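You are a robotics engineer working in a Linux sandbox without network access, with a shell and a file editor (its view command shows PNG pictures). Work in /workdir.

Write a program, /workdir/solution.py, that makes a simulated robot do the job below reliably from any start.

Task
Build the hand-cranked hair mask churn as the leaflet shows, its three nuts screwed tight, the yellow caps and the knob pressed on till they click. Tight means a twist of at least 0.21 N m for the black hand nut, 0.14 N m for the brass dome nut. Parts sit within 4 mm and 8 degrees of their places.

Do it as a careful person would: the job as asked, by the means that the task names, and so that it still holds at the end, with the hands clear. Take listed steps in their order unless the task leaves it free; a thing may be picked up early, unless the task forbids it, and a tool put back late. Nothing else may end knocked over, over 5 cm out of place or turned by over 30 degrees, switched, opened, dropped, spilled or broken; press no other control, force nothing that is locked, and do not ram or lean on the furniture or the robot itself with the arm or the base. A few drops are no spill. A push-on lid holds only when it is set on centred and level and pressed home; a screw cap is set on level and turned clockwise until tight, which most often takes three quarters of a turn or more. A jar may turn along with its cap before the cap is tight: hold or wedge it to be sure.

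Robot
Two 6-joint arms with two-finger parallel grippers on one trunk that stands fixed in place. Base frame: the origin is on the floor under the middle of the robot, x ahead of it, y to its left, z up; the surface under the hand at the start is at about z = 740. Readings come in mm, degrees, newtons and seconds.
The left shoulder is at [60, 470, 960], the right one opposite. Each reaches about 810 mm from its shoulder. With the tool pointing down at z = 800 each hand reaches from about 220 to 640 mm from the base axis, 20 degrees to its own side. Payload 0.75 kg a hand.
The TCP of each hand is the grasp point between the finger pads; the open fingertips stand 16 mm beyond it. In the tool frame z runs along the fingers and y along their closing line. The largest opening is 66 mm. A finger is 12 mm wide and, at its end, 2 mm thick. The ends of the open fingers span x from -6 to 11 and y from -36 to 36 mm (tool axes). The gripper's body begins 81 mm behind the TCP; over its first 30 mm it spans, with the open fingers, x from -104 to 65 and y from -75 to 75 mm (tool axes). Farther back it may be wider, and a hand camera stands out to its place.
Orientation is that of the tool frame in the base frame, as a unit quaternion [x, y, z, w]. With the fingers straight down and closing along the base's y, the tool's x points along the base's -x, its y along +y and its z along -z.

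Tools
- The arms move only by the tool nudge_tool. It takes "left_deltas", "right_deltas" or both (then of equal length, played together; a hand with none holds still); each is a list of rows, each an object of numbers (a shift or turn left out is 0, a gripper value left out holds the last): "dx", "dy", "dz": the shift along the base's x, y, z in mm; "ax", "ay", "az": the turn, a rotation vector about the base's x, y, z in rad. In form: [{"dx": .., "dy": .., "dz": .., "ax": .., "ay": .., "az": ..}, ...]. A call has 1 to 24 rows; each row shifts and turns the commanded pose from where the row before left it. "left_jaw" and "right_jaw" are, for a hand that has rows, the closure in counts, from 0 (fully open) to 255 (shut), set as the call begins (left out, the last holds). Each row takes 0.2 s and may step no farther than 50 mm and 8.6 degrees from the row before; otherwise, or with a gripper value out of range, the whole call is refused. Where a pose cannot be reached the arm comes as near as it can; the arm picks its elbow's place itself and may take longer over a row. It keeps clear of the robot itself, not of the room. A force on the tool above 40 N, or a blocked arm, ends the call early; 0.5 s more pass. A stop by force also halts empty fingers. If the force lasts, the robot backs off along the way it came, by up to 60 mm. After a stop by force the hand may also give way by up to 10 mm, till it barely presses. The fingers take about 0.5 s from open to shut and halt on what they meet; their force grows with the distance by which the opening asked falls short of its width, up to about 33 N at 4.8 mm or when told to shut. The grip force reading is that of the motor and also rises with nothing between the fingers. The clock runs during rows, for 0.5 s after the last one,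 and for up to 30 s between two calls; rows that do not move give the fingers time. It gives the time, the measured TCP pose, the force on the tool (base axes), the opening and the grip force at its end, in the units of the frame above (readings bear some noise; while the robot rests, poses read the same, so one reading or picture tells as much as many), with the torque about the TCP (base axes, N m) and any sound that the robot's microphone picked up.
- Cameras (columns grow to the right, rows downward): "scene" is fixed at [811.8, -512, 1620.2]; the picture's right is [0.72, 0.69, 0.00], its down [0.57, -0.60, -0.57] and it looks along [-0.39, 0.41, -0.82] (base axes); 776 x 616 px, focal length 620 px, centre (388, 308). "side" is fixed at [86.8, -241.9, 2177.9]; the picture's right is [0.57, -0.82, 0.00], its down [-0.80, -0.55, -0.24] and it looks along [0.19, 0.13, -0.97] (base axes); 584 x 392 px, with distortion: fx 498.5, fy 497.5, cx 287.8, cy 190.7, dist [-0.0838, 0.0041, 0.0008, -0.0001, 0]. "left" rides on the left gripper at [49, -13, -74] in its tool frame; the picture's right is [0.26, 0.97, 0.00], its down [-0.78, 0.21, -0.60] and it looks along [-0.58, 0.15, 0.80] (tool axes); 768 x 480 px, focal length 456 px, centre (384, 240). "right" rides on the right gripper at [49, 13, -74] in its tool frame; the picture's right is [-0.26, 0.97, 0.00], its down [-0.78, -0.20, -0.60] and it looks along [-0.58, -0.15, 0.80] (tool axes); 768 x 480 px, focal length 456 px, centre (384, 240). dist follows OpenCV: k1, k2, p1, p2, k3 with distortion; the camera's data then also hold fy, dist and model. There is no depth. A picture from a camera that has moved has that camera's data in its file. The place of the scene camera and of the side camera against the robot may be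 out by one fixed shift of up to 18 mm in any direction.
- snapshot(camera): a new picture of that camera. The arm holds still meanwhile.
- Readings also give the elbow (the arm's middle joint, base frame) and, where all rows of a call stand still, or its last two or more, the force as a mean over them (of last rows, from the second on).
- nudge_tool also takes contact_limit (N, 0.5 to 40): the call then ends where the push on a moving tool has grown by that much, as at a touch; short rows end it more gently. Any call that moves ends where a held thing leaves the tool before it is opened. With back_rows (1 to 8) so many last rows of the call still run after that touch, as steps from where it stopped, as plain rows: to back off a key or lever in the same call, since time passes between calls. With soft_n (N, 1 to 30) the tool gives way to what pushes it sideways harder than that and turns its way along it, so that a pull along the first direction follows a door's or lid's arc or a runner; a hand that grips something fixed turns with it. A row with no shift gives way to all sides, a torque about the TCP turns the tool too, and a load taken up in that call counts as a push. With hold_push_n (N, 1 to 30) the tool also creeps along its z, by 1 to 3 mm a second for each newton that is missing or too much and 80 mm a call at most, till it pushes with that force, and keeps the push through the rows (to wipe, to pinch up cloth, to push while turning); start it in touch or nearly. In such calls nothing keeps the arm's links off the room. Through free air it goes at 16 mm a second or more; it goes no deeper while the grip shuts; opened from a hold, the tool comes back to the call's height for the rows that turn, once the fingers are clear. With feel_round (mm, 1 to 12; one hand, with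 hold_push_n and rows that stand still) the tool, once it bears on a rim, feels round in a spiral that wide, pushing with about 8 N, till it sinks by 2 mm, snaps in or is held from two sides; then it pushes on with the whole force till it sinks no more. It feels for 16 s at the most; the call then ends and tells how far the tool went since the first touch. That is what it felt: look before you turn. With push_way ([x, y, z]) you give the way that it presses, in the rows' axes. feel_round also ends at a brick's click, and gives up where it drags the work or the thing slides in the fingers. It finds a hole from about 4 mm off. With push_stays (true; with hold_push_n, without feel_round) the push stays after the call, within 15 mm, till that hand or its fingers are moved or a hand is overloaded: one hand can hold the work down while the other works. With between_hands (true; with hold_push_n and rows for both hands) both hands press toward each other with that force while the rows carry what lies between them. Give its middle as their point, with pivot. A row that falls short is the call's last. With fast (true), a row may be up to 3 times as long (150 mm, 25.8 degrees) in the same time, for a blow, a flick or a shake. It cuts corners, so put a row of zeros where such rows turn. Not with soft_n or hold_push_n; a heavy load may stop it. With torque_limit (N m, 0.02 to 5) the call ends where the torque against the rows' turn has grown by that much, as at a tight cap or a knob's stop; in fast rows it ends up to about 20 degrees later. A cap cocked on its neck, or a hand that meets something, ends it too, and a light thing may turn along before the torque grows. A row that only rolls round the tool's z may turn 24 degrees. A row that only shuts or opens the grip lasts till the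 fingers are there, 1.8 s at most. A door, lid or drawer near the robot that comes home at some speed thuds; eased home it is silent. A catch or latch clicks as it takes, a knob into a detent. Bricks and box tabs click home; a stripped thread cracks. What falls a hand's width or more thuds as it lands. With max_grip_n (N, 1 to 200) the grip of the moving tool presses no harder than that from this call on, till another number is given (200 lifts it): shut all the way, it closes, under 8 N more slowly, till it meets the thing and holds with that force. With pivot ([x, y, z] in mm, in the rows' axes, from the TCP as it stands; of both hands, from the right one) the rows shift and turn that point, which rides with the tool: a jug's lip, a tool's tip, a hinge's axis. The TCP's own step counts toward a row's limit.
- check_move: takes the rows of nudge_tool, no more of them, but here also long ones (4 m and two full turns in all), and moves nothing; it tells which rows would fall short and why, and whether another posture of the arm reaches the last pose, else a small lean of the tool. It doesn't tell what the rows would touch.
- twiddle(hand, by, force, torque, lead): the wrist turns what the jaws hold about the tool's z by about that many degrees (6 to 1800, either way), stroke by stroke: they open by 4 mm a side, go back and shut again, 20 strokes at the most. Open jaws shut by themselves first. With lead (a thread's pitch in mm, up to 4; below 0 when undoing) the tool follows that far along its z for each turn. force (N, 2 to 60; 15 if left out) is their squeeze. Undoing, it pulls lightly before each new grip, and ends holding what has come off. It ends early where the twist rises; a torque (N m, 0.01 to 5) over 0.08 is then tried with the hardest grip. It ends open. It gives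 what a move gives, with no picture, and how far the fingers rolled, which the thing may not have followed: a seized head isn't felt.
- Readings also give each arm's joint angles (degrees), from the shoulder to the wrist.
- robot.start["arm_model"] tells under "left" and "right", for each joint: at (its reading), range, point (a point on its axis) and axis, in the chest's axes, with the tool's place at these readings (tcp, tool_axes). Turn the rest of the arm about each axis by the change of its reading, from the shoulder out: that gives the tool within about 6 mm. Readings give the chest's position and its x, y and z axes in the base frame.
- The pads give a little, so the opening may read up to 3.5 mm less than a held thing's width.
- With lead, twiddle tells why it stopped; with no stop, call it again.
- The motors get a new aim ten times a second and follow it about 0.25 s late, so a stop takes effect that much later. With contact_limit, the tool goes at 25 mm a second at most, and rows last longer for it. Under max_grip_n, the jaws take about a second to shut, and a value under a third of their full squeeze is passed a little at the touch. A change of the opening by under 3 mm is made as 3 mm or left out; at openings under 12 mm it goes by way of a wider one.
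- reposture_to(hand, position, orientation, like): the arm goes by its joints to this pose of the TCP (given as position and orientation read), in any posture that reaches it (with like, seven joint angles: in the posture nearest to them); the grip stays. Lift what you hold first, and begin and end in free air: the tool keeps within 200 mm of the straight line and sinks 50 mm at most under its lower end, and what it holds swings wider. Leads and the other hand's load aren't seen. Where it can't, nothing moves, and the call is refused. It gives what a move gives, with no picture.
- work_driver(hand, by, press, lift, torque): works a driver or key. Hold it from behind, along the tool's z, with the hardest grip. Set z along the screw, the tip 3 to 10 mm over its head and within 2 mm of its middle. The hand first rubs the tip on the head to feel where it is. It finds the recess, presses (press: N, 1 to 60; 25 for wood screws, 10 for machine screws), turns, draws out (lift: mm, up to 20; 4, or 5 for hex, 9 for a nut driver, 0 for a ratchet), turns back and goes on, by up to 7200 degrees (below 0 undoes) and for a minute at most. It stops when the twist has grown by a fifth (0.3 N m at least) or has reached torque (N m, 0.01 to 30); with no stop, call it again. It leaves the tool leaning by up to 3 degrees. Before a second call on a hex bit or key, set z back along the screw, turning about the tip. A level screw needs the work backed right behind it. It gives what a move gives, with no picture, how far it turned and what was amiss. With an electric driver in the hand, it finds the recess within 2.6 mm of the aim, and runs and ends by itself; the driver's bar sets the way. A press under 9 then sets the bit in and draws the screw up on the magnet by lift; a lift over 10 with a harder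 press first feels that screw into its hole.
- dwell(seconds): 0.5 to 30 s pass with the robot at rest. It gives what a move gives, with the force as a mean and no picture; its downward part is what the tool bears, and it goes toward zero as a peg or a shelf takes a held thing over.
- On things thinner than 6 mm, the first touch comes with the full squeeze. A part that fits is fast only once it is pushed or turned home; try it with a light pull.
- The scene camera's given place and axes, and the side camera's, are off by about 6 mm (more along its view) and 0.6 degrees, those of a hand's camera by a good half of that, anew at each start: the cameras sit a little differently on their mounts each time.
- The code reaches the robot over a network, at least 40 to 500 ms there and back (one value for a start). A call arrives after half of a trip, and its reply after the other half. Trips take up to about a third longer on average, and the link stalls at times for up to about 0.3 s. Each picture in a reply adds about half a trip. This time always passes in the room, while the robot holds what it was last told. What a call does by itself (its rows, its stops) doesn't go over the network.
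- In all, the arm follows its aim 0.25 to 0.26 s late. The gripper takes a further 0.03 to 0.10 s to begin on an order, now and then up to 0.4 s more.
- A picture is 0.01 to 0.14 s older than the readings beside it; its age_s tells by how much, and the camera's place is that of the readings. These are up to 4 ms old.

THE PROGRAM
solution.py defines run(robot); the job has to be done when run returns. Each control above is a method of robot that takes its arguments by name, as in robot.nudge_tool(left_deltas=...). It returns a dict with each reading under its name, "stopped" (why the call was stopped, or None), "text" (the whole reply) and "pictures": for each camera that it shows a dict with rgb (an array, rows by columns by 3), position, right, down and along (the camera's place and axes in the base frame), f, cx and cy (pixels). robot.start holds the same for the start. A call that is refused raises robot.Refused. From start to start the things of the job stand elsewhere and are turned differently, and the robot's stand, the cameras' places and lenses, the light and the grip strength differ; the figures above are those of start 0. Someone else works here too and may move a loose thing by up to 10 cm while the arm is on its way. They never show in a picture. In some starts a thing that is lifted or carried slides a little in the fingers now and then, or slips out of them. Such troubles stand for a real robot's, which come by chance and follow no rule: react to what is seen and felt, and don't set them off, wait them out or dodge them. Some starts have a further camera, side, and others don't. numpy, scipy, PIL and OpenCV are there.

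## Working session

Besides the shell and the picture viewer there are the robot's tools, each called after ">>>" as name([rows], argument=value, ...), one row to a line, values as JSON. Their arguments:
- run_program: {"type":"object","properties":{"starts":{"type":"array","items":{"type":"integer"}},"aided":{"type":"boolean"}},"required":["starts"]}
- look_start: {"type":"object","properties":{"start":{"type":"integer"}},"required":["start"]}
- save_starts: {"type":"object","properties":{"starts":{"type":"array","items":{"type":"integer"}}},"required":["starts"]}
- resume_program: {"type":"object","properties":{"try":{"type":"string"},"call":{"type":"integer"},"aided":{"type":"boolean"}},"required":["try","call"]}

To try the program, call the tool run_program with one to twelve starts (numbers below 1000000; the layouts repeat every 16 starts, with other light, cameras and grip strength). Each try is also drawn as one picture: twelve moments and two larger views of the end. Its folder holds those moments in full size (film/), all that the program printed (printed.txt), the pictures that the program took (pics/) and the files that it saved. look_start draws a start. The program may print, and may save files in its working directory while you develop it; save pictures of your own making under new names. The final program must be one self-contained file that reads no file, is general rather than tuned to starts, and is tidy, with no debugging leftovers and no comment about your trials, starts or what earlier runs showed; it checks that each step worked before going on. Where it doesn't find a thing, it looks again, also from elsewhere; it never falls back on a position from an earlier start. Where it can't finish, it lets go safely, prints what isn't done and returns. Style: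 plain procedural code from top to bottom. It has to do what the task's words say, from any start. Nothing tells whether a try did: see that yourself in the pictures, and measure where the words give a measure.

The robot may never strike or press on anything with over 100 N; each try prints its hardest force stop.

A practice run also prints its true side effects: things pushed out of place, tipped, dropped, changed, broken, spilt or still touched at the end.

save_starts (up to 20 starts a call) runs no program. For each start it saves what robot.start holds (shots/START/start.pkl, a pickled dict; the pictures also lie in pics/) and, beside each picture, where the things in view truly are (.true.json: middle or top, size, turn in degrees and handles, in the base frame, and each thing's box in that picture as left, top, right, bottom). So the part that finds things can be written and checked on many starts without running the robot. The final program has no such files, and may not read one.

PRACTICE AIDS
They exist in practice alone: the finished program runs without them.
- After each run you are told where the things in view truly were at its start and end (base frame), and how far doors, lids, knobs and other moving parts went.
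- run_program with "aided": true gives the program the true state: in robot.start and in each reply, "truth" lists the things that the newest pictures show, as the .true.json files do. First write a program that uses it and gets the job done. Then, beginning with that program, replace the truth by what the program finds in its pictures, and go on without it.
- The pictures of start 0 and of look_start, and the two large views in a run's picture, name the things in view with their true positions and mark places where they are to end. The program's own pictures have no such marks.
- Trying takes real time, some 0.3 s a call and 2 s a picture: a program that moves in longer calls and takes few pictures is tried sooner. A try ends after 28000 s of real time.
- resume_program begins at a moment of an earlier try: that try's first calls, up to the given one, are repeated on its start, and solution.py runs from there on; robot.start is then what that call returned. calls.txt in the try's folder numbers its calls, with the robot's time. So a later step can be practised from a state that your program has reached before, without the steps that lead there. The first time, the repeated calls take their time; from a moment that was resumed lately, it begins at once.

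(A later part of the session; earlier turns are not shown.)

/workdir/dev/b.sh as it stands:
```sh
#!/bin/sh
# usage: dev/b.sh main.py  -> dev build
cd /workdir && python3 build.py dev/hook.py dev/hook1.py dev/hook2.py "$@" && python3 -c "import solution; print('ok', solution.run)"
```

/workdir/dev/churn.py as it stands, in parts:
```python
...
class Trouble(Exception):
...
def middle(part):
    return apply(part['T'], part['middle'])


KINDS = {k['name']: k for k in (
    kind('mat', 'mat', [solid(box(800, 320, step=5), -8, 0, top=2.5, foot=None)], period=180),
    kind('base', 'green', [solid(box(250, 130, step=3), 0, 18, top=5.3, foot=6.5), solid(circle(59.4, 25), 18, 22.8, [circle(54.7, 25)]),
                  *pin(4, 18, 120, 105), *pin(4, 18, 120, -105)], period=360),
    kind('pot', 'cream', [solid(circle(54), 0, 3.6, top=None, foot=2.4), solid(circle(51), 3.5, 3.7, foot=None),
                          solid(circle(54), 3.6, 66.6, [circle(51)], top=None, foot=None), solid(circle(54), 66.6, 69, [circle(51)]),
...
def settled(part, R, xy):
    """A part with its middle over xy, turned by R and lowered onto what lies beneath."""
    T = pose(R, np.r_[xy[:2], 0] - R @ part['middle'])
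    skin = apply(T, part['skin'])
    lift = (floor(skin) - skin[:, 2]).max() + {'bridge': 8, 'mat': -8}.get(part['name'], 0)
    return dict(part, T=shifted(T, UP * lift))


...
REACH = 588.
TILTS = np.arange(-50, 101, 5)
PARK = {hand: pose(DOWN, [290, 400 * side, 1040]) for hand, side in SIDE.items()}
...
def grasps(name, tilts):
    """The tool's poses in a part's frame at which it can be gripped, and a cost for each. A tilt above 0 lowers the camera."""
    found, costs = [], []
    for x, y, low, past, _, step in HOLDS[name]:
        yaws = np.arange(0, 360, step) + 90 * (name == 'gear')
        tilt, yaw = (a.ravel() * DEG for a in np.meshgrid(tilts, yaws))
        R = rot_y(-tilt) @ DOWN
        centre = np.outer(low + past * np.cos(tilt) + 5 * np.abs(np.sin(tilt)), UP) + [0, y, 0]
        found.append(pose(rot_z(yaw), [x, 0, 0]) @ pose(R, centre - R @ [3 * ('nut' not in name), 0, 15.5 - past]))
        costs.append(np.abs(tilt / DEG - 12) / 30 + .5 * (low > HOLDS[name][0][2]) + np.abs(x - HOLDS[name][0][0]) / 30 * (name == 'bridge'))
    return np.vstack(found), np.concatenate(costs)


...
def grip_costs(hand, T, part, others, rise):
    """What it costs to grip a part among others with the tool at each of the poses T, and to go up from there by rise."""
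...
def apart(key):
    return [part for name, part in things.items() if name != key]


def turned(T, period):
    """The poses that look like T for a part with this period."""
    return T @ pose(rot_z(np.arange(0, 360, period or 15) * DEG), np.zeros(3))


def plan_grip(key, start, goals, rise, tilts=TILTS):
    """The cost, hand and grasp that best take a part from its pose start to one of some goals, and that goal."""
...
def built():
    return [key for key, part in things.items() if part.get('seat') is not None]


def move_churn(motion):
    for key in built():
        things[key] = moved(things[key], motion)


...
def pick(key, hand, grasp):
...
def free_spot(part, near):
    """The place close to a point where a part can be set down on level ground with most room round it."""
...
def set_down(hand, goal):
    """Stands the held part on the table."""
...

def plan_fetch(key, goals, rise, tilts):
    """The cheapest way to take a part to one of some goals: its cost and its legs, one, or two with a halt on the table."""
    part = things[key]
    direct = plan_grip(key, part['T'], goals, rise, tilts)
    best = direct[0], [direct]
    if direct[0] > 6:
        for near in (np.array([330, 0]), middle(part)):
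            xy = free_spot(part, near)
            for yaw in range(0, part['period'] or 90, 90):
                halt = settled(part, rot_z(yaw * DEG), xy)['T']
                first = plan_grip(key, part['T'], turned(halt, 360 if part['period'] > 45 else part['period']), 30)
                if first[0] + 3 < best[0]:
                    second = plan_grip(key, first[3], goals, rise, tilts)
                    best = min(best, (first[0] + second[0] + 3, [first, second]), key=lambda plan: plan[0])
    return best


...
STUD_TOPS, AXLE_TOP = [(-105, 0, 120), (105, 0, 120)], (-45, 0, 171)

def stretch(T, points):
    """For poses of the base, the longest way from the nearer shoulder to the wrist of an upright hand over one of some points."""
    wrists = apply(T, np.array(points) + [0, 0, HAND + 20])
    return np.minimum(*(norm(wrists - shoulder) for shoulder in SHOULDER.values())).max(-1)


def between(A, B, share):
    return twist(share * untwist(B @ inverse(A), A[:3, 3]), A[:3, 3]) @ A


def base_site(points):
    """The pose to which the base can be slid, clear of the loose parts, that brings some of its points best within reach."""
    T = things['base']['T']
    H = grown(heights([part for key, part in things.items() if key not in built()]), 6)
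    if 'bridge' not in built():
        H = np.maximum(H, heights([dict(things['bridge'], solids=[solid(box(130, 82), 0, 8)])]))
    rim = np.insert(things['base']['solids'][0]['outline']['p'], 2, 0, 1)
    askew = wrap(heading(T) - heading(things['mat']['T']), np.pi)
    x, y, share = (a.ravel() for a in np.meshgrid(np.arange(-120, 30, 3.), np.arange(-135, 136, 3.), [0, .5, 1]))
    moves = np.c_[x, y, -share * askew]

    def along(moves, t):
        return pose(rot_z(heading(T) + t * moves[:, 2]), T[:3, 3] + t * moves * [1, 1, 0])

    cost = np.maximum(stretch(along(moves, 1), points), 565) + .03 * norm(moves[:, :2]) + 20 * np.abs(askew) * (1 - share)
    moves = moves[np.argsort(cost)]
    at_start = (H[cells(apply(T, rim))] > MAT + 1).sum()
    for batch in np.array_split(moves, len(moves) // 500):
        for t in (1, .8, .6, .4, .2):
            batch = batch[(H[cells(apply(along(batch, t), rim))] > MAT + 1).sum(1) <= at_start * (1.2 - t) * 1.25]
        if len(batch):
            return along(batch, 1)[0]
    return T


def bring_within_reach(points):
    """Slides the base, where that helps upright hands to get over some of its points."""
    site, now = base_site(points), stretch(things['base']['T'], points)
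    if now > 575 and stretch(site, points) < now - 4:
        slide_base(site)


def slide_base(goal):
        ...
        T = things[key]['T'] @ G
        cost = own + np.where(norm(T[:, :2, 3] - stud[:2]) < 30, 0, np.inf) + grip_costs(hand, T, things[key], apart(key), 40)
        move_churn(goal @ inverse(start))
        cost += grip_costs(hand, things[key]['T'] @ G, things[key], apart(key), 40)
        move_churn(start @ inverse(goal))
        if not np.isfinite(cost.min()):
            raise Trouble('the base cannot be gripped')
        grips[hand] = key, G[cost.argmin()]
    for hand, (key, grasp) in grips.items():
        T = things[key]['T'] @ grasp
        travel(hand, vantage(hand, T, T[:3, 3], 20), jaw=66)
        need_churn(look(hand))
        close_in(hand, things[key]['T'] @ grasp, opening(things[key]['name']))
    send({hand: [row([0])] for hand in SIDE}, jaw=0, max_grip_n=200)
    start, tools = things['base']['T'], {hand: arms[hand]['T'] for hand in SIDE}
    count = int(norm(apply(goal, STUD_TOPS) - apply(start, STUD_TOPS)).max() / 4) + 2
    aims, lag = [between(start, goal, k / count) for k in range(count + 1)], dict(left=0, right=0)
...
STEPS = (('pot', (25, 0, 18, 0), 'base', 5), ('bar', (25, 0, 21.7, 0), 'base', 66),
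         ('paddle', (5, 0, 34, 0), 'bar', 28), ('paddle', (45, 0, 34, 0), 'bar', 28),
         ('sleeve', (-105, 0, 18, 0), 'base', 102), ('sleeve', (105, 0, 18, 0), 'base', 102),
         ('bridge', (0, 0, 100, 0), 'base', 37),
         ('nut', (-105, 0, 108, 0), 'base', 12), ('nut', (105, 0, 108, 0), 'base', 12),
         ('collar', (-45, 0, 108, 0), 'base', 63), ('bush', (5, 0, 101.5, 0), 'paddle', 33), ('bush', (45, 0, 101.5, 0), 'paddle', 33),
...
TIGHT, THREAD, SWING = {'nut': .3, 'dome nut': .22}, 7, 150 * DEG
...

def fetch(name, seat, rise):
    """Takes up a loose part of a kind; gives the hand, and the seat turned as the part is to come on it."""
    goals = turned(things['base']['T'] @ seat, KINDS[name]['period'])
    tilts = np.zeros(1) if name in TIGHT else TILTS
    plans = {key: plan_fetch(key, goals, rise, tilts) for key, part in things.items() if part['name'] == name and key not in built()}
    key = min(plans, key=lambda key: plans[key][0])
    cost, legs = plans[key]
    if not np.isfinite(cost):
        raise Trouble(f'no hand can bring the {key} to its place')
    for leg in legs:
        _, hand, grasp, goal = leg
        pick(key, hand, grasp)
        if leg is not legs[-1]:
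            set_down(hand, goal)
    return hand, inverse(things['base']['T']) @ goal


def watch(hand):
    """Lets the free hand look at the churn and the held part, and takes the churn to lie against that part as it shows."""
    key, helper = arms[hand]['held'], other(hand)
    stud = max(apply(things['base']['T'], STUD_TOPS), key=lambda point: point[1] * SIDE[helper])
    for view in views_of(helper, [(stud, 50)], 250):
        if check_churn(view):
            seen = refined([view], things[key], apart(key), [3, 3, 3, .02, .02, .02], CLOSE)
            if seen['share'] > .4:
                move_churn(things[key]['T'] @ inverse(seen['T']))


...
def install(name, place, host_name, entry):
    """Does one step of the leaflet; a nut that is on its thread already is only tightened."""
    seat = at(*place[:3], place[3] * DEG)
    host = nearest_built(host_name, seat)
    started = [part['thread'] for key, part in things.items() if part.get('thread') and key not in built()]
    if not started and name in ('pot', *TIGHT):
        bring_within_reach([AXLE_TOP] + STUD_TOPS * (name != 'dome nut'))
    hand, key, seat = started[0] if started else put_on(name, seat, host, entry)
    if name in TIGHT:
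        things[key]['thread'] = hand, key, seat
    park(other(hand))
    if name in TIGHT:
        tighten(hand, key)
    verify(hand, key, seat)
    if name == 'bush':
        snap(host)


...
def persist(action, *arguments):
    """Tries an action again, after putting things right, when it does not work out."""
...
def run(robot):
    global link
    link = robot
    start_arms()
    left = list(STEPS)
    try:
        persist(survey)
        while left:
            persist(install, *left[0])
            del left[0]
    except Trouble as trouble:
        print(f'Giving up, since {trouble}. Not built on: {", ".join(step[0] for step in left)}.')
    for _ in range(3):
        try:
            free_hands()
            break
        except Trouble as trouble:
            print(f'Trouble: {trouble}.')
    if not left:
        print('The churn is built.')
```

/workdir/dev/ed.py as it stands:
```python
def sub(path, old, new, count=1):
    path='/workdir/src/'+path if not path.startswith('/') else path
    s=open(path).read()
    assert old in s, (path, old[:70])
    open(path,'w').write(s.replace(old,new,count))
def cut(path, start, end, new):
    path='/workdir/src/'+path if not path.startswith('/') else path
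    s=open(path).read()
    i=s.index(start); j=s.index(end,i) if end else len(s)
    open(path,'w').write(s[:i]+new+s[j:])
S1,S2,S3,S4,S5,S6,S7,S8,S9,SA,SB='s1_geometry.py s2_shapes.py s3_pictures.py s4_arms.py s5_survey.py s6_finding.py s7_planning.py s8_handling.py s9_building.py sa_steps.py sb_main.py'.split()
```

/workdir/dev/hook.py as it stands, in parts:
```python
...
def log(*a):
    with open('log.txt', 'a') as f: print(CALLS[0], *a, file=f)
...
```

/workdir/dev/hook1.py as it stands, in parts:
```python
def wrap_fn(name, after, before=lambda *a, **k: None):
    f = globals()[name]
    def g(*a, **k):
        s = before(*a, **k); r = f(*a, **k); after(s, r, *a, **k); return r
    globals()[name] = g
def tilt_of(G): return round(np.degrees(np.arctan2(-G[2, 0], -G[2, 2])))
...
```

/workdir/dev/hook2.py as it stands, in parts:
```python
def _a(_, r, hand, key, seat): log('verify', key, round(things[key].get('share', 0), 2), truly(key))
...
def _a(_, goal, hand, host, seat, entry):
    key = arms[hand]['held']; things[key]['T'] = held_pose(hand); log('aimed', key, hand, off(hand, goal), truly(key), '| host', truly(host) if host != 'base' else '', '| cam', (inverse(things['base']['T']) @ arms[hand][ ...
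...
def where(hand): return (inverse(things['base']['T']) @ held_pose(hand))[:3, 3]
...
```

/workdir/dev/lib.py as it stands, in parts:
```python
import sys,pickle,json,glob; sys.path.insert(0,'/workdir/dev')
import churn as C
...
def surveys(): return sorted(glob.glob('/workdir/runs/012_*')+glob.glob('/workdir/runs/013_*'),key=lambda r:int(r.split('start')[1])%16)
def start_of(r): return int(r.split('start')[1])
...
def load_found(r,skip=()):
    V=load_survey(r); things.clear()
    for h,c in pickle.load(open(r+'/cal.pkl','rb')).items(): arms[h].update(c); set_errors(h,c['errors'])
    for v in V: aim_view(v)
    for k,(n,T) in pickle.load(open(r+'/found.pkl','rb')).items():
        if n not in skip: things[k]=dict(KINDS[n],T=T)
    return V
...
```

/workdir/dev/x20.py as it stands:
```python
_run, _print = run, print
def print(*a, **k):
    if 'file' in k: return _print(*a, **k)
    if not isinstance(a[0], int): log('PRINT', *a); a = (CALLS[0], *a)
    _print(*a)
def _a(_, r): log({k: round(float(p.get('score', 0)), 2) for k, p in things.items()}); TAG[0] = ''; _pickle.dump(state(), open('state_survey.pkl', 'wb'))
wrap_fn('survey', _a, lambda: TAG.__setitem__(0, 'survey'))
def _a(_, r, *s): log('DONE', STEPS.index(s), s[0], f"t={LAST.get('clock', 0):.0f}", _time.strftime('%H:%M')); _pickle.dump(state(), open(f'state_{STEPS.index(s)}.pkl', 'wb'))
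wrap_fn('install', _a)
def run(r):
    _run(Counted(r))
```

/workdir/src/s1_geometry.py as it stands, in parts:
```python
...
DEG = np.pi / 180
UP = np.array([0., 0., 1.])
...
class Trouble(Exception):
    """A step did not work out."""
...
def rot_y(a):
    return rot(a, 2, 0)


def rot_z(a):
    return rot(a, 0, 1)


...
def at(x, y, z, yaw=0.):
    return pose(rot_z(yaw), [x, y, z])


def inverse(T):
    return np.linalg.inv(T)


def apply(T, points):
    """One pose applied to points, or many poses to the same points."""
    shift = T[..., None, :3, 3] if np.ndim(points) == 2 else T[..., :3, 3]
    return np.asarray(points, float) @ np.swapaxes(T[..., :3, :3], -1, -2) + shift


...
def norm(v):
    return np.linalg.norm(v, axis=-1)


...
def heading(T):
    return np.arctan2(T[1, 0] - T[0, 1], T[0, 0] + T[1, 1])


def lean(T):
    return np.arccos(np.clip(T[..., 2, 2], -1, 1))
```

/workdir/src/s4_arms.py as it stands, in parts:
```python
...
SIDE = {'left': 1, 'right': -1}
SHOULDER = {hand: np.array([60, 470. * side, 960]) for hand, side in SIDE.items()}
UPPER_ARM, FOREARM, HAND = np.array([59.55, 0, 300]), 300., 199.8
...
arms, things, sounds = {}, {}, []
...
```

View /tmp/a.png

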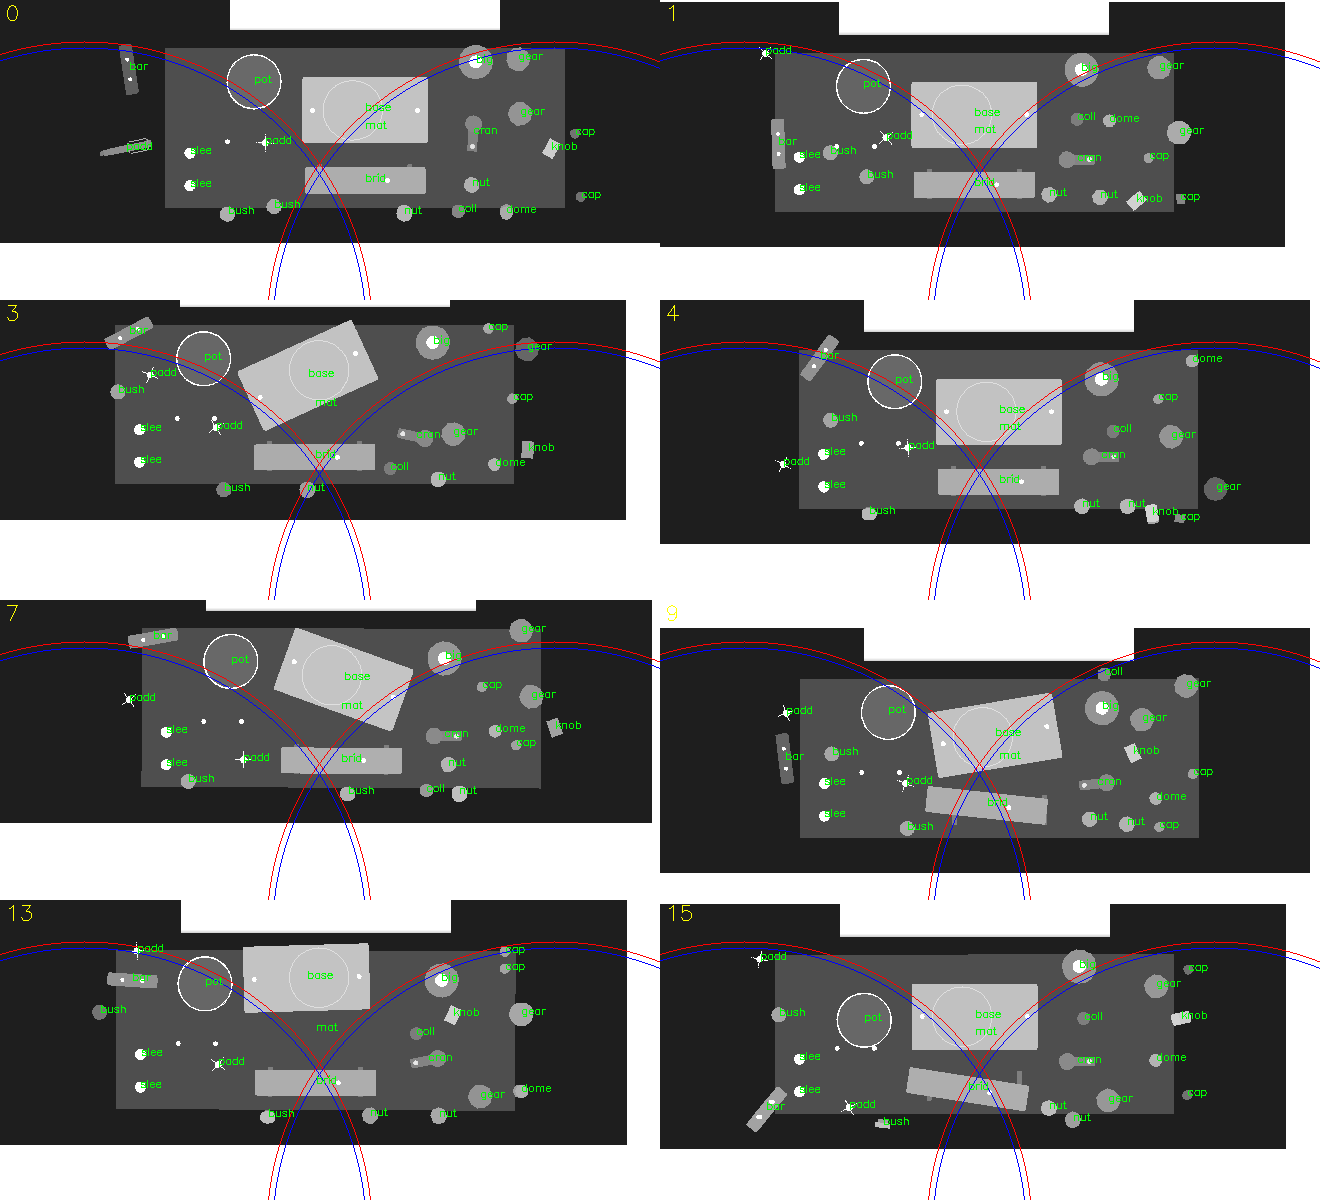

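```bash
cd /workdir/dev; export OMP_NUM_THREADS=1; cp -r ../src src_033; cat > /tmp/e.py <<'E'
import sys; sys.path.insert(0,'/workdir/dev')
from ed import *
sub(S7,"TILTS = np.arange(-50, 101, 5)","TILTS = np.r_[-50:100:5, 100:181:10]")
sub(S7,"low + past * np.cos(tilt) + 5","low + past * np.abs(np.cos(tilt)) + 5")
cut(S8,"def plan_fetch(",None,'''def halts(part, T):
    """The poses in which a part that lies at T may be laid down on its way: upright, or on its side if it is not upright yet."""
    ways = [rot_z(yaw * DEG) for yaw in range(0, part['period'] or 90, 90)]
    if lean(T) > 40 * DEG and 90 in part['rests']:
        ways += [rot_z(yaw * DEG) @ rot_y(90 * DEG) @ rot_z(45 * DEG) for yaw in range(0, 360, 90)]
    spots = [free_spot(part, near) for near in (np.array([330, 0]), np.array([420, 300 * np.sign(T[1, 3])]))]
    return [turned(settled(part, R, xy)['T'], 360 if part['period'] > 45 else part['period']) for xy in spots for R in ways]


def plan_fetch(key, start, goals, rise, tilts, most=2):
    """The cheapest way to take a part from start to one of some goals, with at most so many halts: its cost and its legs."""
    direct = plan_grip(key, start, goals, rise, tilts)
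    best = direct[0], [direct]
    if most and direct[0] > 6:
        firsts = sorted((plan_grip(key, start, halt, 30) for halt in halts(things[key], start)), key=lambda leg: leg[0])
        for further in range(most):
            for first in firsts * (further == 0 or best[0] == np.inf):
                if first[0] + 4 + 3 * further < best[0]:
                    cost, legs = plan_fetch(key, first[3], goals, rise, tilts, further)
                    best = min(best, (first[0] + 3 + cost, [first, *legs]), key=lambda plan: plan[0])
    return best
''')
cut(S9,"def stretch(","def between(",'''def stretch(T, points, hands):
    """For poses of the base, the longest way from the nearest shoulder to the wrist of an upright hand over one of some points."""
    wrists = apply(T, np.array(points) + [0, 0, HAND + 20])
    return np.min([norm(wrists - SHOULDER[hand]) for hand in hands], 0).max(-1)


''')
sub(S9,"def base_site(points):","def base_site(points, hands):")
sub(S9,"np.maximum(stretch(along(moves, 1), points), 565)","np.maximum(stretch(along(moves, 1), points, hands), 560)")
cut(S9,"def bring_within_reach(","    for hand, (key, grasp) in grips.items():",'''def plan_slide(goal):
    """What it costs to slide the base to a goal, and for each hand the part and the grasp: a stud, or the nut on it."""
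    start, total, grips = things['base']['T'], 2, {}
    for hand, side in SIDE.items():
        stud = max(apply(start, STUD_TOPS), key=lambda point: side * point[1])
        key = next((key for key in ('nut', 'nut 2') if key in built() and norm(middle(things[key]) - stud) < 20), 'base')
        G, own = grasps(things[key]['name'], np.arange(-10, 51, 5))
        T = things[key]['T'] @ G
        cost = own + np.where(norm(T[:, :2, 3] - stud[:2]) < 30, 0, np.inf) + grip_costs(hand, T, things[key], apart(key), 40)
        move_churn(goal @ inverse(start))
        cost += grip_costs(hand, things[key]['T'] @ G, things[key], apart(key), 40)
        move_churn(start @ inverse(goal))
        total += cost.min() / 4
        grips[hand] = key, G[cost.argmin()]
    return total, grips


def slide_base(goal):
    """Slides the base with both hands."""
    cost, grips = plan_slide(goal)
    if cost == np.inf:
        raise Trouble('the base cannot be gripped')
''')
cut(SA,"def fetch(","def watch(",'''def plan_step(name, seat, rise):
    """The cheapest way to bring a loose part of a kind to a seat: its cost, its legs and the part's key."""
    goals = turned(things['base']['T'] @ seat, KINDS[name]['period'])
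    tilts = np.zeros(1) if name in TIGHT else TILTS
    plans = [(*plan_fetch(key, part['T'], goals, rise, tilts), key) for key, part in things.items()
             if part['name'] == name and key not in built()]
    return min(plans, key=lambda plan: plan[0])


def bring_within_reach(name, seat, rise):
    """Slides the base towards one arm where that makes a step much easier."""
    start = things['base']['T']
    best = plan_step(name, seat, rise)[0], None
    for hand in SIDE:
        site = base_site([seat[:3, 3] + 10 * UP], [hand]) if best[0] > 3.5 else start
        if norm(site[:3, 3] - start[:3, 3]) > 8 and (cost := plan_slide(site)[0]) < best[0]:
            move_churn(site @ inverse(start))
            best = min(best, (cost + plan_step(name, seat, rise)[0], site), key=lambda plan: plan[0])
            move_churn(start @ inverse(site))
    if best[1] is not None:
        slide_base(best[1])


def centre_base():
    """Slides the base to where both arms reach it best."""
    points = [AXLE_TOP, *STUD_TOPS]
    site, now = base_site(points, SIDE), stretch(things['base']['T'], points, SIDE)
    if now > 575 and stretch(site, points, SIDE) < now - 4:
        slide_base(site)


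def fetch(name, seat, rise):
    """Takes up a loose part of a kind; gives the hand, and the seat turned as the part is to come on it."""
    bring_within_reach(name, seat, rise)
    cost, legs, key = plan_step(name, seat, rise)
    if cost == np.inf:
        raise Trouble(f'no hand can bring the {key} to its place')
    for leg in legs:
        _, hand, grasp, goal = leg
        pick(key, hand, grasp)
        if leg is not legs[-1]:
            set_down(hand, goal)
    return hand, inverse(things['base']['T']) @ goal


''')
sub(SA,"""    if not started and name in ('pot', *TIGHT):
        bring_within_reach([AXLE_TOP] + STUD_TOPS * (name != 'dome nut'))
""","")
sub(SA,"('nut', (-105, 0, 108, 0), 'base', 12), ('nut', (105, 0, 108, 0), 'base', 12)","('nut', (105, 0, 108, 0), 'base', 12), ('nut', (-105, 0, 108, 0), 'base', 12)")
sub(SB,"        persist(survey)\n","        persist(survey)\n        persist(centre_base)\n")
E
python3 /tmp/e.py; cd ..; cat dev/hook.py dev/hook1.py dev/hook2.py; dev/b.sh dev/x20.py
cat > dev/t_plan2.py <<'E'
from lib import *
import time
def fake_slide(goal):
    start=things['base']['T']; c=plan_slide(goal)[0]
    move_churn(goal@inverse(start)); OUT.append(f"[{goal[0,3]:.0f},{goal[1,3]:.0f},{np.degrees(heading(goal)):.0f} {c:.1f}]")
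C.slide_base=fake_slide
for i in sys.argv[1:]:
    r=surveys()[int(i)]; load_found(r); things['base']['seat']=np.eye(4); OUT=[]; t0=time.time()
    centre_base()
    for name,place,host,entry in STEPS:
        seat=at(*place[:3],place[3]*DEG)
        bring_within_reach(name,seat,entry+25)
        cost,legs,k=plan_step(name,seat,entry+25)
        if np.isfinite(cost):
            OUT.append(f"{name[:3]}:"+'>'.join(f"{l[1][0].upper()}{np.degrees(np.arctan2(-l[2][2,0],-l[2][2,2])):.0f}" for l in legs)+f"({cost:.0f})"); g=legs[-1][3]
        else: OUT.append(f"{name}:----"); g=things['base']['T']@seat
        things[k].update(T=g,seat=inverse(things['base']['T'])@g)
    print(start_of(r)%16,round(time.time()-t0),' '.join(OUT),flush=True)
E
cd dev; (python3 t_plan2.py 0 1 2 3 4 6 7 8 > /tmp/p1.txt &  python3 t_plan2.py 9 10 11 12 13 14 15 > /tmp/p2.txt; wait); cat /tmp/p1.txt /tmp/p2.txt
```

```text
import pickle as _pickle, time as _time
from PIL import Image as _Image
np.set_printoptions(linewidth=220, suppress=True, precision=1)
LOG = []
TAG = ['']
CALLS = [0]
LAST = {}
TRUTH, TRUTH_AT = [], [0]
def log(*a):
    with open('log.txt', 'a') as f: print(CALLS[0], *a, file=f)
def say(*a):
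    log(*a); print(CALLS[0], *a)
class Counted:
    def __init__(self, r): self.r, self.start, self.Refused = r, r.start, r.Refused
    def __getattr__(self, name):
        def call(**kw):
            rep = getattr(self.r, name)(**kw); CALLS[0] += 1
            if rep.get('truth'): TRUTH[:] = rep['truth'] if isinstance(rep['truth'], list) else rep['truth']['things']; TRUTH_AT[0] = CALLS[0]
            if name != 'snapshot':
                LAST.update(rep)
                hs = [h for h in SIDE if h + '_deltas' in kw or kw.get('hand') == h] or list(SIDE)
                opts = {k: (len(v) if k.endswith('deltas') else v) for k, v in kw.items()}
                extra = [l for l in rep['text'].split('\n') if not l.startswith(('left_', 'right_', 'chest', 'clock', 'left joints', 'right joints', 'stops so far', 'stopped in'))]
                log(' ', name, opts, f"t={rep['clock']:.0f}", *[f"{h[0]} p={np.array(rep[h + '_position'])} F={np.array(rep[h + '_contact_force'])} w={rep[h + '_width']} g={rep[h + '_grasp_force']}" for h in hs], rep['stopped'] or '', ' '.join(extra)[:600])
            return rep
        return call
_make_view = make_view
def make_view(hand, picture):
    v = _make_view(hand, picture); a = arms[hand]; v['n'] = len(LOG); v['call'] = CALLS[0]
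    LOG.append(dict(hand=hand, read=a['q'].copy(), width=a['width'], tag=TAG[0], errors=a['errors'].copy(), mount=a['mount'].copy(), slack=a['slack'].copy(), call=CALLS[0], state=state()))
    _pickle.dump(LOG, open('looks.pkl', 'wb'))
    return v
def state():
    return dict(things={k: {a: (b.copy() if a == 'T' else b) for a, b in p.items() if a == 'name' or a not in KINDS[p['name']]} for k, p in things.items()}, arms={h: dict(a) for h, a in arms.items()}, calls=CALLS[0])
def save(tag):
    _pickle.dump(state(), open(f"state_{tag.replace(' ', '_')}.pkl", 'wb')); say('saved', tag, f"t={LAST.get('clock', 0):.0f}")
def load(path):
    s = _pickle.load(open('/workdir/runs/' + path, 'rb')); things.update({k: dict(KINDS[p['name']], **p) for k, p in s['things'].items()}); arms.update(s['arms']); CALLS[0] = s['calls']
def begin(r):
    global link
    link = Counted(r)
def show(v, tag, keys=None):
    im = ((np.clip(v['image'], 0, 255) / 255.) ** .7 * 255).astype(np.uint8); ps = [p for p in things.values()]
    for k, p in things.items():
        if k != 'mat' and (keys is None or k in keys):
            for u in outline(v, p, ps)['uv'][::2]: cv2.circle(im, tuple(np.round(u * 8).astype(int)), 5, (255, 0, 255), -1, cv2.LINE_AA, 3)
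    cv2.putText(im, f"{v['call']} {tag}", (5, 20), 0, .6, (255, 255, 0), 2)
    _Image.fromarray(im).save(f"v{v['call']:04d}.jpg", quality=88)
def rel(A, B):
    """A against B: shift and turn in degrees"""
    return f"{A[:3, 3] - B[:3, 3]} {turn_vector(A[:3, :3] @ B[:3, :3].T) / DEG}"
TRUE_NAME = {'base': 'churn base', 'pot': 'enamel pot', 'bar': 'pivot bar', 'paddle': 'wire paddle', 'sleeve': 'black sleeve', 'bush': 'brass bush', 'gear': 'small gear', 'bridge': 'green bridge', 'collar': 'steel collar', 'big gear': 'big gear', 'crank': 'crank arm', 'cap': 'yellow shaft cap', 'nut': 'hand nut', 'dome nut': 'dome', 'knob': 'knob'}
TRUE_BASE = []
def truly(key):
    """true middle of a part in the true base's frame, beside my estimate in my base's frame"""
    b = [t for t in TRUTH if t['name'] == 'churn base']
    if b: TRUE_BASE[:] = b
    p = things[key]; mine = inverse(things['base']['T']) @ p['T']; m = apply(mine, p['middle'])
    text = f"mine {m} yaw {heading(mine) / DEG:.1f} tilt {lean(mine) / DEG:.1f}"
    if not TRUE_BASE: return text
    b = TRUE_BASE[0]; B = inverse(at(b['centre'][0], b['centre'][1], 748, (b['yaw'] + 180) * DEG))
    ts = [t for t in TRUTH if TRUE_NAME.get(p['name'], p['name'].split()[-1]) in t['name']]
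    if not ts: return text
    t = min(ts, key=lambda t: norm(apply(B, t['centre']) - m))
    return text + f" true {apply(B, t['centre'])} yaw {wrap(t['yaw'] - b['yaw'], 360):.1f} tilt {t.get('tilt')} z {np.array(t.get('foot_top_z', [0, 0])) - 748}"
def wrap_fn(name, after, before=lambda *a, **k: None):
    f = globals()[name]
    def g(*a, **k):
        s = before(*a, **k); r = f(*a, **k); after(s, r, *a, **k); return r
    globals()[name] = g
def tilt_of(G): return round(np.degrees(np.arctan2(-G[2, 0], -G[2, 2])))
def _a(_, r, *a, **k): LAST['fit'] = (round(r[1], 2), r[2])
wrap_fn('fit', _a)
def _a(T, ok, views, key, spread, *_): log('part', key, ok, round(things[key].get('share', 0), 2), rel(things[key]['T'], T), 'at', (inverse(things['base']['T']) @ things[key]['T'])[:3, 3], 'tool', (inverse(things[key]['T']) @ views[-1]['tool'])[:3, 3]); show(views[-1], 'part ' + key)
wrap_fn('check_part', _a, lambda views, key, spread, *_: things[key]['T'])
def _a(G, s, view): log('grip', s, LAST.get('fit'), rel(arms[view['hand']]['grip'], G)); show(view, 'grip')
wrap_fn('check_grip', _a, lambda view: arms[view['hand']]['grip'])
def _a(T, s, view, again=False): log('churn', s, LAST.get('fit'), rel(things['base']['T'], T), 'z', round(things['base']['T'][2, 3] - MAT, 1)); show(view, 'churn')
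wrap_fn('check_churn', _a, lambda view, again=False: things['base']['T'])
def _a(_, r, key, *a): log('plan', key, round(r[0], 1), [(l[1], round(l[0], 1), 'tilt', tilt_of(l[2]), l[3][:3, 3]) for l in r[1] if len(l) > 1])
wrap_fn('plan_fetch', _a)
def off(hand, goal): return (inverse(goal) @ held_pose(hand))[:3, 3]
def _a(_, r, hand, goal, level): log('lower', round(level, 1), r, off(hand, goal), arms[hand]['force'])
wrap_fn('lower', _a)
def _a(_, r, hand, goal, level): log('hover', round(level, 1), off(hand, goal))
wrap_fn('hover', _a)
def _a(_, r, hand, key, seat): log('verify', key, round(things[key].get('share', 0), 2), truly(key))
wrap_fn('verify', _a)
def _a(_, goal, hand, host, seat, entry):
    key = arms[hand]['held']; things[key]['T'] = held_pose(hand); log('aimed', key, hand, off(hand, goal), truly(key), '| host', truly(host) if host != 'base' else '', '| cam', (inverse(things['base']['T']) @ arms[hand]['T'] @ arms[hand]['mount'])[:3, 3] - (inverse(things['base']['T']) @ held_pose(hand))[:3, 3])
wrap_fn('aim', _a)
def _a(q, r, hand, to, **k): log('roll', round((arms[hand]['q'][5] - q[5]) / DEG, 1), (arms[hand]['q'] - q)[:5] / DEG, 'M', LAST[hand + '_moment'], 'tilt', round(180 - lean(arms[hand]['T']) / DEG, 1), r)
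wrap_fn('roll', _a, lambda hand, to, **k: arms[hand]['q'])
def where(hand): return (inverse(things['base']['T']) @ held_pose(hand))[:3, 3]
def _a(s, r, hand, T, force): log('bear', force, where(hand), arms[hand]['force'])
wrap_fn('bear', _a)
def _a(s, r, hand, goal, within): log('shifted', off(hand, goal))
wrap_fn('shift_to', _a)
def _a(T, r, hand): log('watch', rel(things['base']['T'], T))
wrap_fn('watch', _a, lambda hand: things['base']['T'])
def _a(T, r, goal): log('slid', T[:3, 3], goal[:3, 3], things['base']['T'][:3, 3], round(stretch(things['base']['T'], STUD_TOPS)), round(stretch(things['base']['T'], [AXLE_TOP])))
wrap_fn('slide_base', _a, lambda goal: things['base']['T'])
def _a(T, r, key, near): say('found', key, round(things[key]['score'], 2), middle(things[key]), 'tilt', round(lean(things[key]['T']) / DEG), 'was', near)
wrap_fn('search', _a)
ok <function run at 0x7f50e99d68e0>Traceback (most recent call last):
  File "/workdir/dev/t_plan2.py", line 12, in <module>
    bring_within_reach(name,seat,entry+25)
    ~~~~~~~~~~~~~~~~~~^^^^^^^^^^^^^^^^^^^^
  File "/workdir/dev/churn.py", line 1625, in bring_within_reach
    best = plan_step(name, seat, rise)[0], None
           ~~~~~~~~~^^^^^^^^^^^^^^^^^^
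  File "/workdir/dev/churn.py", line 1617, in plan_step
    plans = [(*plan_fetch(key, part['T'], goals, rise, tilts), key) for key, part in things.items()
               ~~~~~~~~~~^^^^^^^^^^^^^^^^^^^^^^^^^^^^^^^^^^^^
  File "/workdir/dev/churn.py", line 1476, in plan_fetch
    for first in firsts * (further == 0 or best[0] == np.inf):
                 ~~~~~~~^~~~~~~~~~~~~~~~~~~~~~~~~~~~~~~~~~~~~
TypeError: can't multiply sequence by non-int of type 'numpy.bool'
Traceback (most recent call last):
  File "/workdir/dev/t_plan2.py", line 12, in <module>
    bring_within_reach(name,seat,entry+25)
    ~~~~~~~~~~~~~~~~~~^^^^^^^^^^^^^^^^^^^^
  File "/workdir/dev/churn.py", line 1630, in bring_within_reach
    best = min(best, (cost + plan_step(name, seat, rise)[0], site), key=lambda plan: plan[0])
                             ~~~~~~~~~^^^^^^^^^^^^^^^^^^
  File "/workdir/dev/churn.py", line 1617, in plan_step
    plans = [(*plan_fetch(key, part['T'], goals, rise, tilts), key) for key, part in things.items()
               ~~~~~~~~~~^^^^^^^^^^^^^^^^^^^^^^^^^^^^^^^^^^^^
  File "/workdir/dev/churn.py", line 1476, in plan_fetch
    for first in firsts * (further == 0 or best[0] == np.inf):
                 ~~~~~~~^~~~~~~~~~~~~~~~~~~~~~~~~~~~~~~~~~~~~
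TypeError: can't multiply sequence by non-int of type 'numpy.bool'
```

```bash
cd /workdir/dev; export OMP_NUM_THREADS=1; cat > /tmp/e.py <<'E'
import sys; sys.path.insert(0,'/workdir/dev')
from ed import *
sub(S8,"""            for first in firsts * (further == 0 or best[0] == np.inf):
                if first[0] + 4 + 3 * further < best[0]:
""","""            for first in firsts:
                if first[0] + 4 + 12 * further < best[0]:
""")
sub('/workdir/dev/hook2.py',"""def _a(_, r, key, *a): log('plan', key, round(r[0], 1), [(l[1], round(l[0], 1), 'tilt', tilt_of(l[2]), l[3][:3, 3]) for l in r[1] if len(l) > 1])
wrap_fn('plan_fetch', _a)""","""def _a(_, r, *a): log('plan', r[2], things['base']['T'][:2, 3], round(r[0], 1), [(l[1], round(l[0], 1), 'tilt', tilt_of(l[2]), l[3][:3, 3]) for l in r[1] if len(l) > 1])
wrap_fn('plan_step', _a)""")
sub('/workdir/dev/hook2.py',"round(stretch(things['base']['T'], STUD_TOPS)), round(stretch(things['base']['T'], [AXLE_TOP]))","round(stretch(things['base']['T'], STUD_TOPS, SIDE)), round(stretch(things['base']['T'], [AXLE_TOP], SIDE))")
E
python3 /tmp/e.py; cd ..; dev/b.sh dev/x20.py; cd dev; (python3 t_plan2.py 0 1 2 3 4 6 7 8 > /tmp/p1.txt &  python3 t_plan2.py 9 10 11 12 13 14 15 > /tmp/p2.txt; wait); cat /tmp/p1.txt /tmp/p2.txt
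```

```text
ok <function run at 0x7f37db4128e0>
Still running in the background as job /tmp/bash_jobs.1000/a38aea5d9fc6 (pid 7057).Traceback (most recent call last):
  File "/tmp/e.py", line 8, in <module>
    sub('/workdir/dev/hook2.py',"""def _a(_, r, key, *a): log('plan', key, round(r[0], 1), [(l[1], round(l[0], 1), 'tilt', tilt_of(l[2]), l[3][:3, 3]) for l in r[1] if len(l) > 1])
    ~~~^^^^^^^^^^^^^^^^^^^^^^^^^^^^^^^^^^^^^^^^^^^^^^^^^^^^^^^^^^^^^^^^^^^^^^^^^^^^^^^^^^^^^^^^^^^^^^^^^^^^^^^^^^^^^^^^^^^^^^^^^^^^^^^^^^^^^^^^^^^^^^^^^^^^^^^^^^^^^^^^^^^^^^^^^^^^^
    wrap_fn('plan_fetch', _a)""","""def _a(_, r, *a): log('plan', r[2], things['base']['T'][:2, 3], round(r[0], 1), [(l[1], round(l[0], 1), 'tilt', tilt_of(l[2]), l[3][:3, 3]) for l in r[1] if len(l) > 1])
    ^^^^^^^^^^^^^^^^^^^^^^^^^^^^^^^^^^^^^^^^^^^^^^^^^^^^^^^^^^^^^^^^^^^^^^^^^^^^^^^^^^^^^^^^^^^^^^^^^^^^^^^^^^^^^^^^^^^^^^^^^^^^^^^^^^^^^^^^^^^^^^^^^^^^^^^^^^^^^^^^^^^^^^^^^^^^^^^^^^^^^^^^^^^^^^^^^^^^^^^^^
    wrap_fn('plan_step', _a)""")
    ^^^^^^^^^^^^^^^^^^^^^^^^^^^^
  File "/workdir/dev/ed.py", line 4, in sub
    assert old in s, (path, old[:70])
           ^^^^^^^^
AssertionError: ('/workdir/dev/hook2.py', "def _a(_, r, key, *a): log('plan', key, round(r[0], 1), [(l[1], round(")
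```

```bash
cd /workdir/dev; cat /tmp/p1.txt /tmp/p2.txt; grep -n "plan_fetch\|stretch" hook*.py | cut -c1-80; free -m; top -bn1 | head -12
```

```text
0 148 [468,-52,90 2.3] pot:L25(1) [468,-40,90 2.2] bar:L-25(8) pad:L30(2) [468,-136,90 2.4] pad:L50(5) sle:L10>R10(3) sle:L30(2) [468,-1,90 2.6] bri:R25(3) nut:---- nut:R-15>R-0(6) col:R-35(3) bus:L25(2) bus:L-35(3) [468,-124,90 2.3] gea:R10(0) gea:R10(1) cap:R5(1) cap:R15(2) big:R10(0) cra:R-15(2) dom:R-30>R-0(6) kno:R55(7)
1 75 [457,-26,90 2.1] pot:L15(1) bar:L20(3) pad:L25(1) pad:L20(1) sle:L5>R10(3) sle:L10(1) [457,97,90 2.4] bri:L10(1) nut:R5>L-0(4) [457,-20,90 2.3] nut:R-0(1) col:R15(1) bus:L25(2) bus:L20(2) gea:R15(1) gea:R-35(6) cap:R20(2) cap:R65(5) big:R15(1) cra:R15(2) [454,-71,90 2.1] dom:R-0(2) kno:R50(4)
2 72 [458,-22,90 2.0] pot:L15(0) bar:L20(2) pad:L25(2) pad:L20(2) sle:L5>R10(3) sle:L5(1) [458,101,90 2.4] bri:L10(1) nut:R10>L-0(4) [458,-13,90 2.3] nut:R-25>R-0(5) col:R-25(3) bus:L25(2) bus:L15(2) gea:R15(3) gea:R20>L20(6) cap:R25(2) cap:R30(3) big:R15(4) cra:R20(1) [452,-70,90 2.1] dom:R-0(1) kno:R55(4)
3 142 [514,39,-90 2.8] pot:L25(1) [514,60,-90 2.2] bar:L30(6) pad:L20(1) pad:L30(3) sle:L10(0) sle:L10>R25(5) bri:R25>L25(8) [508,-21,-90 2.5] nut:R-0(3) [508,57,-90 2.3] nut:L-0(1) col:L35(3) bus:L25(3) bus:L30(3) gea:R40(3) gea:R35(4) cap:R40(3) cap:R35(3) big:R20>L15(4) [508,-21,-90 2.2] cra:R40(3) dome nut:---- kno:R80(11)
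4 64 [462,-39,90 2.2] pot:L20(1) [462,-9,90 2.2] bar:L20(1) pad:L20(2) pad:L15(1) sle:L5>R10(3) sle:L5(0) bri:R20(2) nut:R-0>L-0(5) nut:R-0(1) col:R15(1) bus:L25(2) bus:L-45(4) [459,-75,90 2.1] gea:R10(1) gea:R-20(5) cap:R10(0) cap:---- big:R5(2) cra:R20(2) dom:R-0(1) knob:----
8 112 [462,-46,90 2.3] pot:L25(1) bar:L-25(8) pad:R30(2) pad:L25(2) sle:L5>R10(3) sle:L10(1) bri:R15(2) nut:---- nut:R-0(1) col:R10(1) bus:R25(1) bus:L25(2) gea:R15(1) [462,-121,90 2.2] gea:R10(1) cap:R5(1) cap:R15(2) big:R-5(2) cra:R20(2) dom:R-0(0) kno:R80(7)
9 44 [424,-40,90 2.0] pot:L15(0) bar:L20(3) pad:L25(2) pad:L15(1) sle:L-0>R-0(4) sle:L5(1) [424,23,90 2.3] bri:L10(2) nut:R-0>L-0(4) nut:R-0(1) col:R40(3) bus:L15(1) bus:L5(1) gea:R25(3) [400,-67,90 2.0] gea:R10(1) cap:R-0(1) cap:R15(2) big:R5(2) cra:R-0(2) dom:R-0(1) kno:R55(4)
10 55 [465,-39,90 2.0] pot:L20(1) [465,63,90 2.1] bar:L10(1) pad:L10(0) pad:L10(0) sle:L30(3) sle:L-0(0) bri:L15(2) nut:R-0>L-0(4) [459,6,90 2.2] nut:R-30>R-0(6) col:L35(3) bus:L20(2) bus:L15(2) [459,-75,90 2.1] gea:R15(0) gea:R15(2) cap:R15(1) cap:R20(2) big:R10(2) cra:R-0(2) dom:R-0(2) kno:R-50(5)
11 50 [481,-41,90 2.1] pot:L25(1) [481,61,90 2.2] bar:L15(2) pad:L15(0) pad:L10(0) sle:L35(3) sle:L-0(0) bri:L20(1) nut:R-0>L-0(4) [454,10,90 2.2] nut:R-25>R-0(5) col:R15(1) bus:L20(1) bus:L10(1) [454,-44,90 2.0] gea:R15(1) gea:R15(3) cap:R15(1) cap:R25(2) big:R15(1) cra:R30(4) dom:R-0(3) kno:R55(5)
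13 104 [461,41,-90 2.5] pot:L15(0) bar:L20(1) pad:L20(0) pad:L20(2) sle:L5(0) sle:L-0>R15(4) [461,71,-90 2.3] bri:R15>L10(5) [458,8,-90 2.3] nut:R-0(2) nut:R-15>L-0(7) col:R35(3) bus:L25(3) bus:R-40(5) gea:R25(2) gea:R20(2) cap:R25(1) cap:R15(1) big:R10>L20(5) cra:R35(4) [458,71,-90 2.1] dom:R10>L-0(6) kno:R55(6)
14 70 [465,-41,91 2.0] pot:L20(1) [465,19,91 2.1] bar:L20(2) pad:L20(1) pad:L15(0) sle:L45(5) sle:L-0(0) bri:R25(4) nut:R-0>L-0(4) nut:R-0(2) col:R20(1) bus:L20(1) bus:L15(2) [459,-104,90 2.2] gea:R10(1) gea:R15(1) cap:R5(1) cap:R15(2) big:R5(2) cra:R-5(2) dom:R-0(2) kno:R80(7)
15 94 [459,-26,90 2.0] pot:L15(1) [459,55,90 2.1] bar:L-5(2) pad:L15(0) pad:L5(1) sle:L30(3) sle:L-0(1) bri:L10(2) nut:R5>L-0(4) [450,16,90 2.2] nut:R-0(2) col:R15(1) bus:L15(1) bus:L110>L50(14) [450,-26,90 2.0] gea:R15(1) gea:R20(5) cap:R20(1) cap:R25(3) big:R15(0) cra:R20(2) [450,-65,90 2.0] dom:R-0(1) kno:R35(2)
hook1.py:16:wrap_fn('plan_fetch', _a)
hook2.py:15:def _a(T, r, goal): log('slid', T[:3, 3], goal[:3, 3], things['base'
               total        used        free      shared  buff/cache   available
Mem:            3984         445        3344          13         419        3539
Swap:              0           0           0
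top - 06:03:46 up  6:56,  0 users,  load average: 1.43, 1.70, 1.18
Tasks: 84 total, 2 running, 82 sleep, 0 d-sleep, 0 stopped, 0 zombie
%Cpu(s): 48.8 us,  2.4 sy,  0.0 ni, 48.8 id,  0.0 wa,  0.0 hi,  0.0 si,  0.0 st 
MiB Mem :   3984.7 total,   3351.1 free,    438.4 used,    419.8 buff/cache     
MiB Swap:      0.0 total,      0.0 free,      0.0 used.   3546.4 avail Mem 

  PID USER      PR  NI    VIRT    RES    SHR S  %CPU  %MEM     TIME+ COMMAND
 7065 agent     20   0  419928 112216  50576 R  99.3   2.8   9:43.09 python3.13
    1 root      10 -10   66440  14140   9900 S   0.0   0.3   1:00.09 process_a+
    2 root      20   0       0      0      0 S   0.0   0.0   0:00.00 kthreadd
    3 root      20   0       0      0      0 S   0.0   0.0   0:00.00 pool_work+
    4 root       0 -20       0      0      0 I   0.0   0.0   0:00.00 kworker/R+
```

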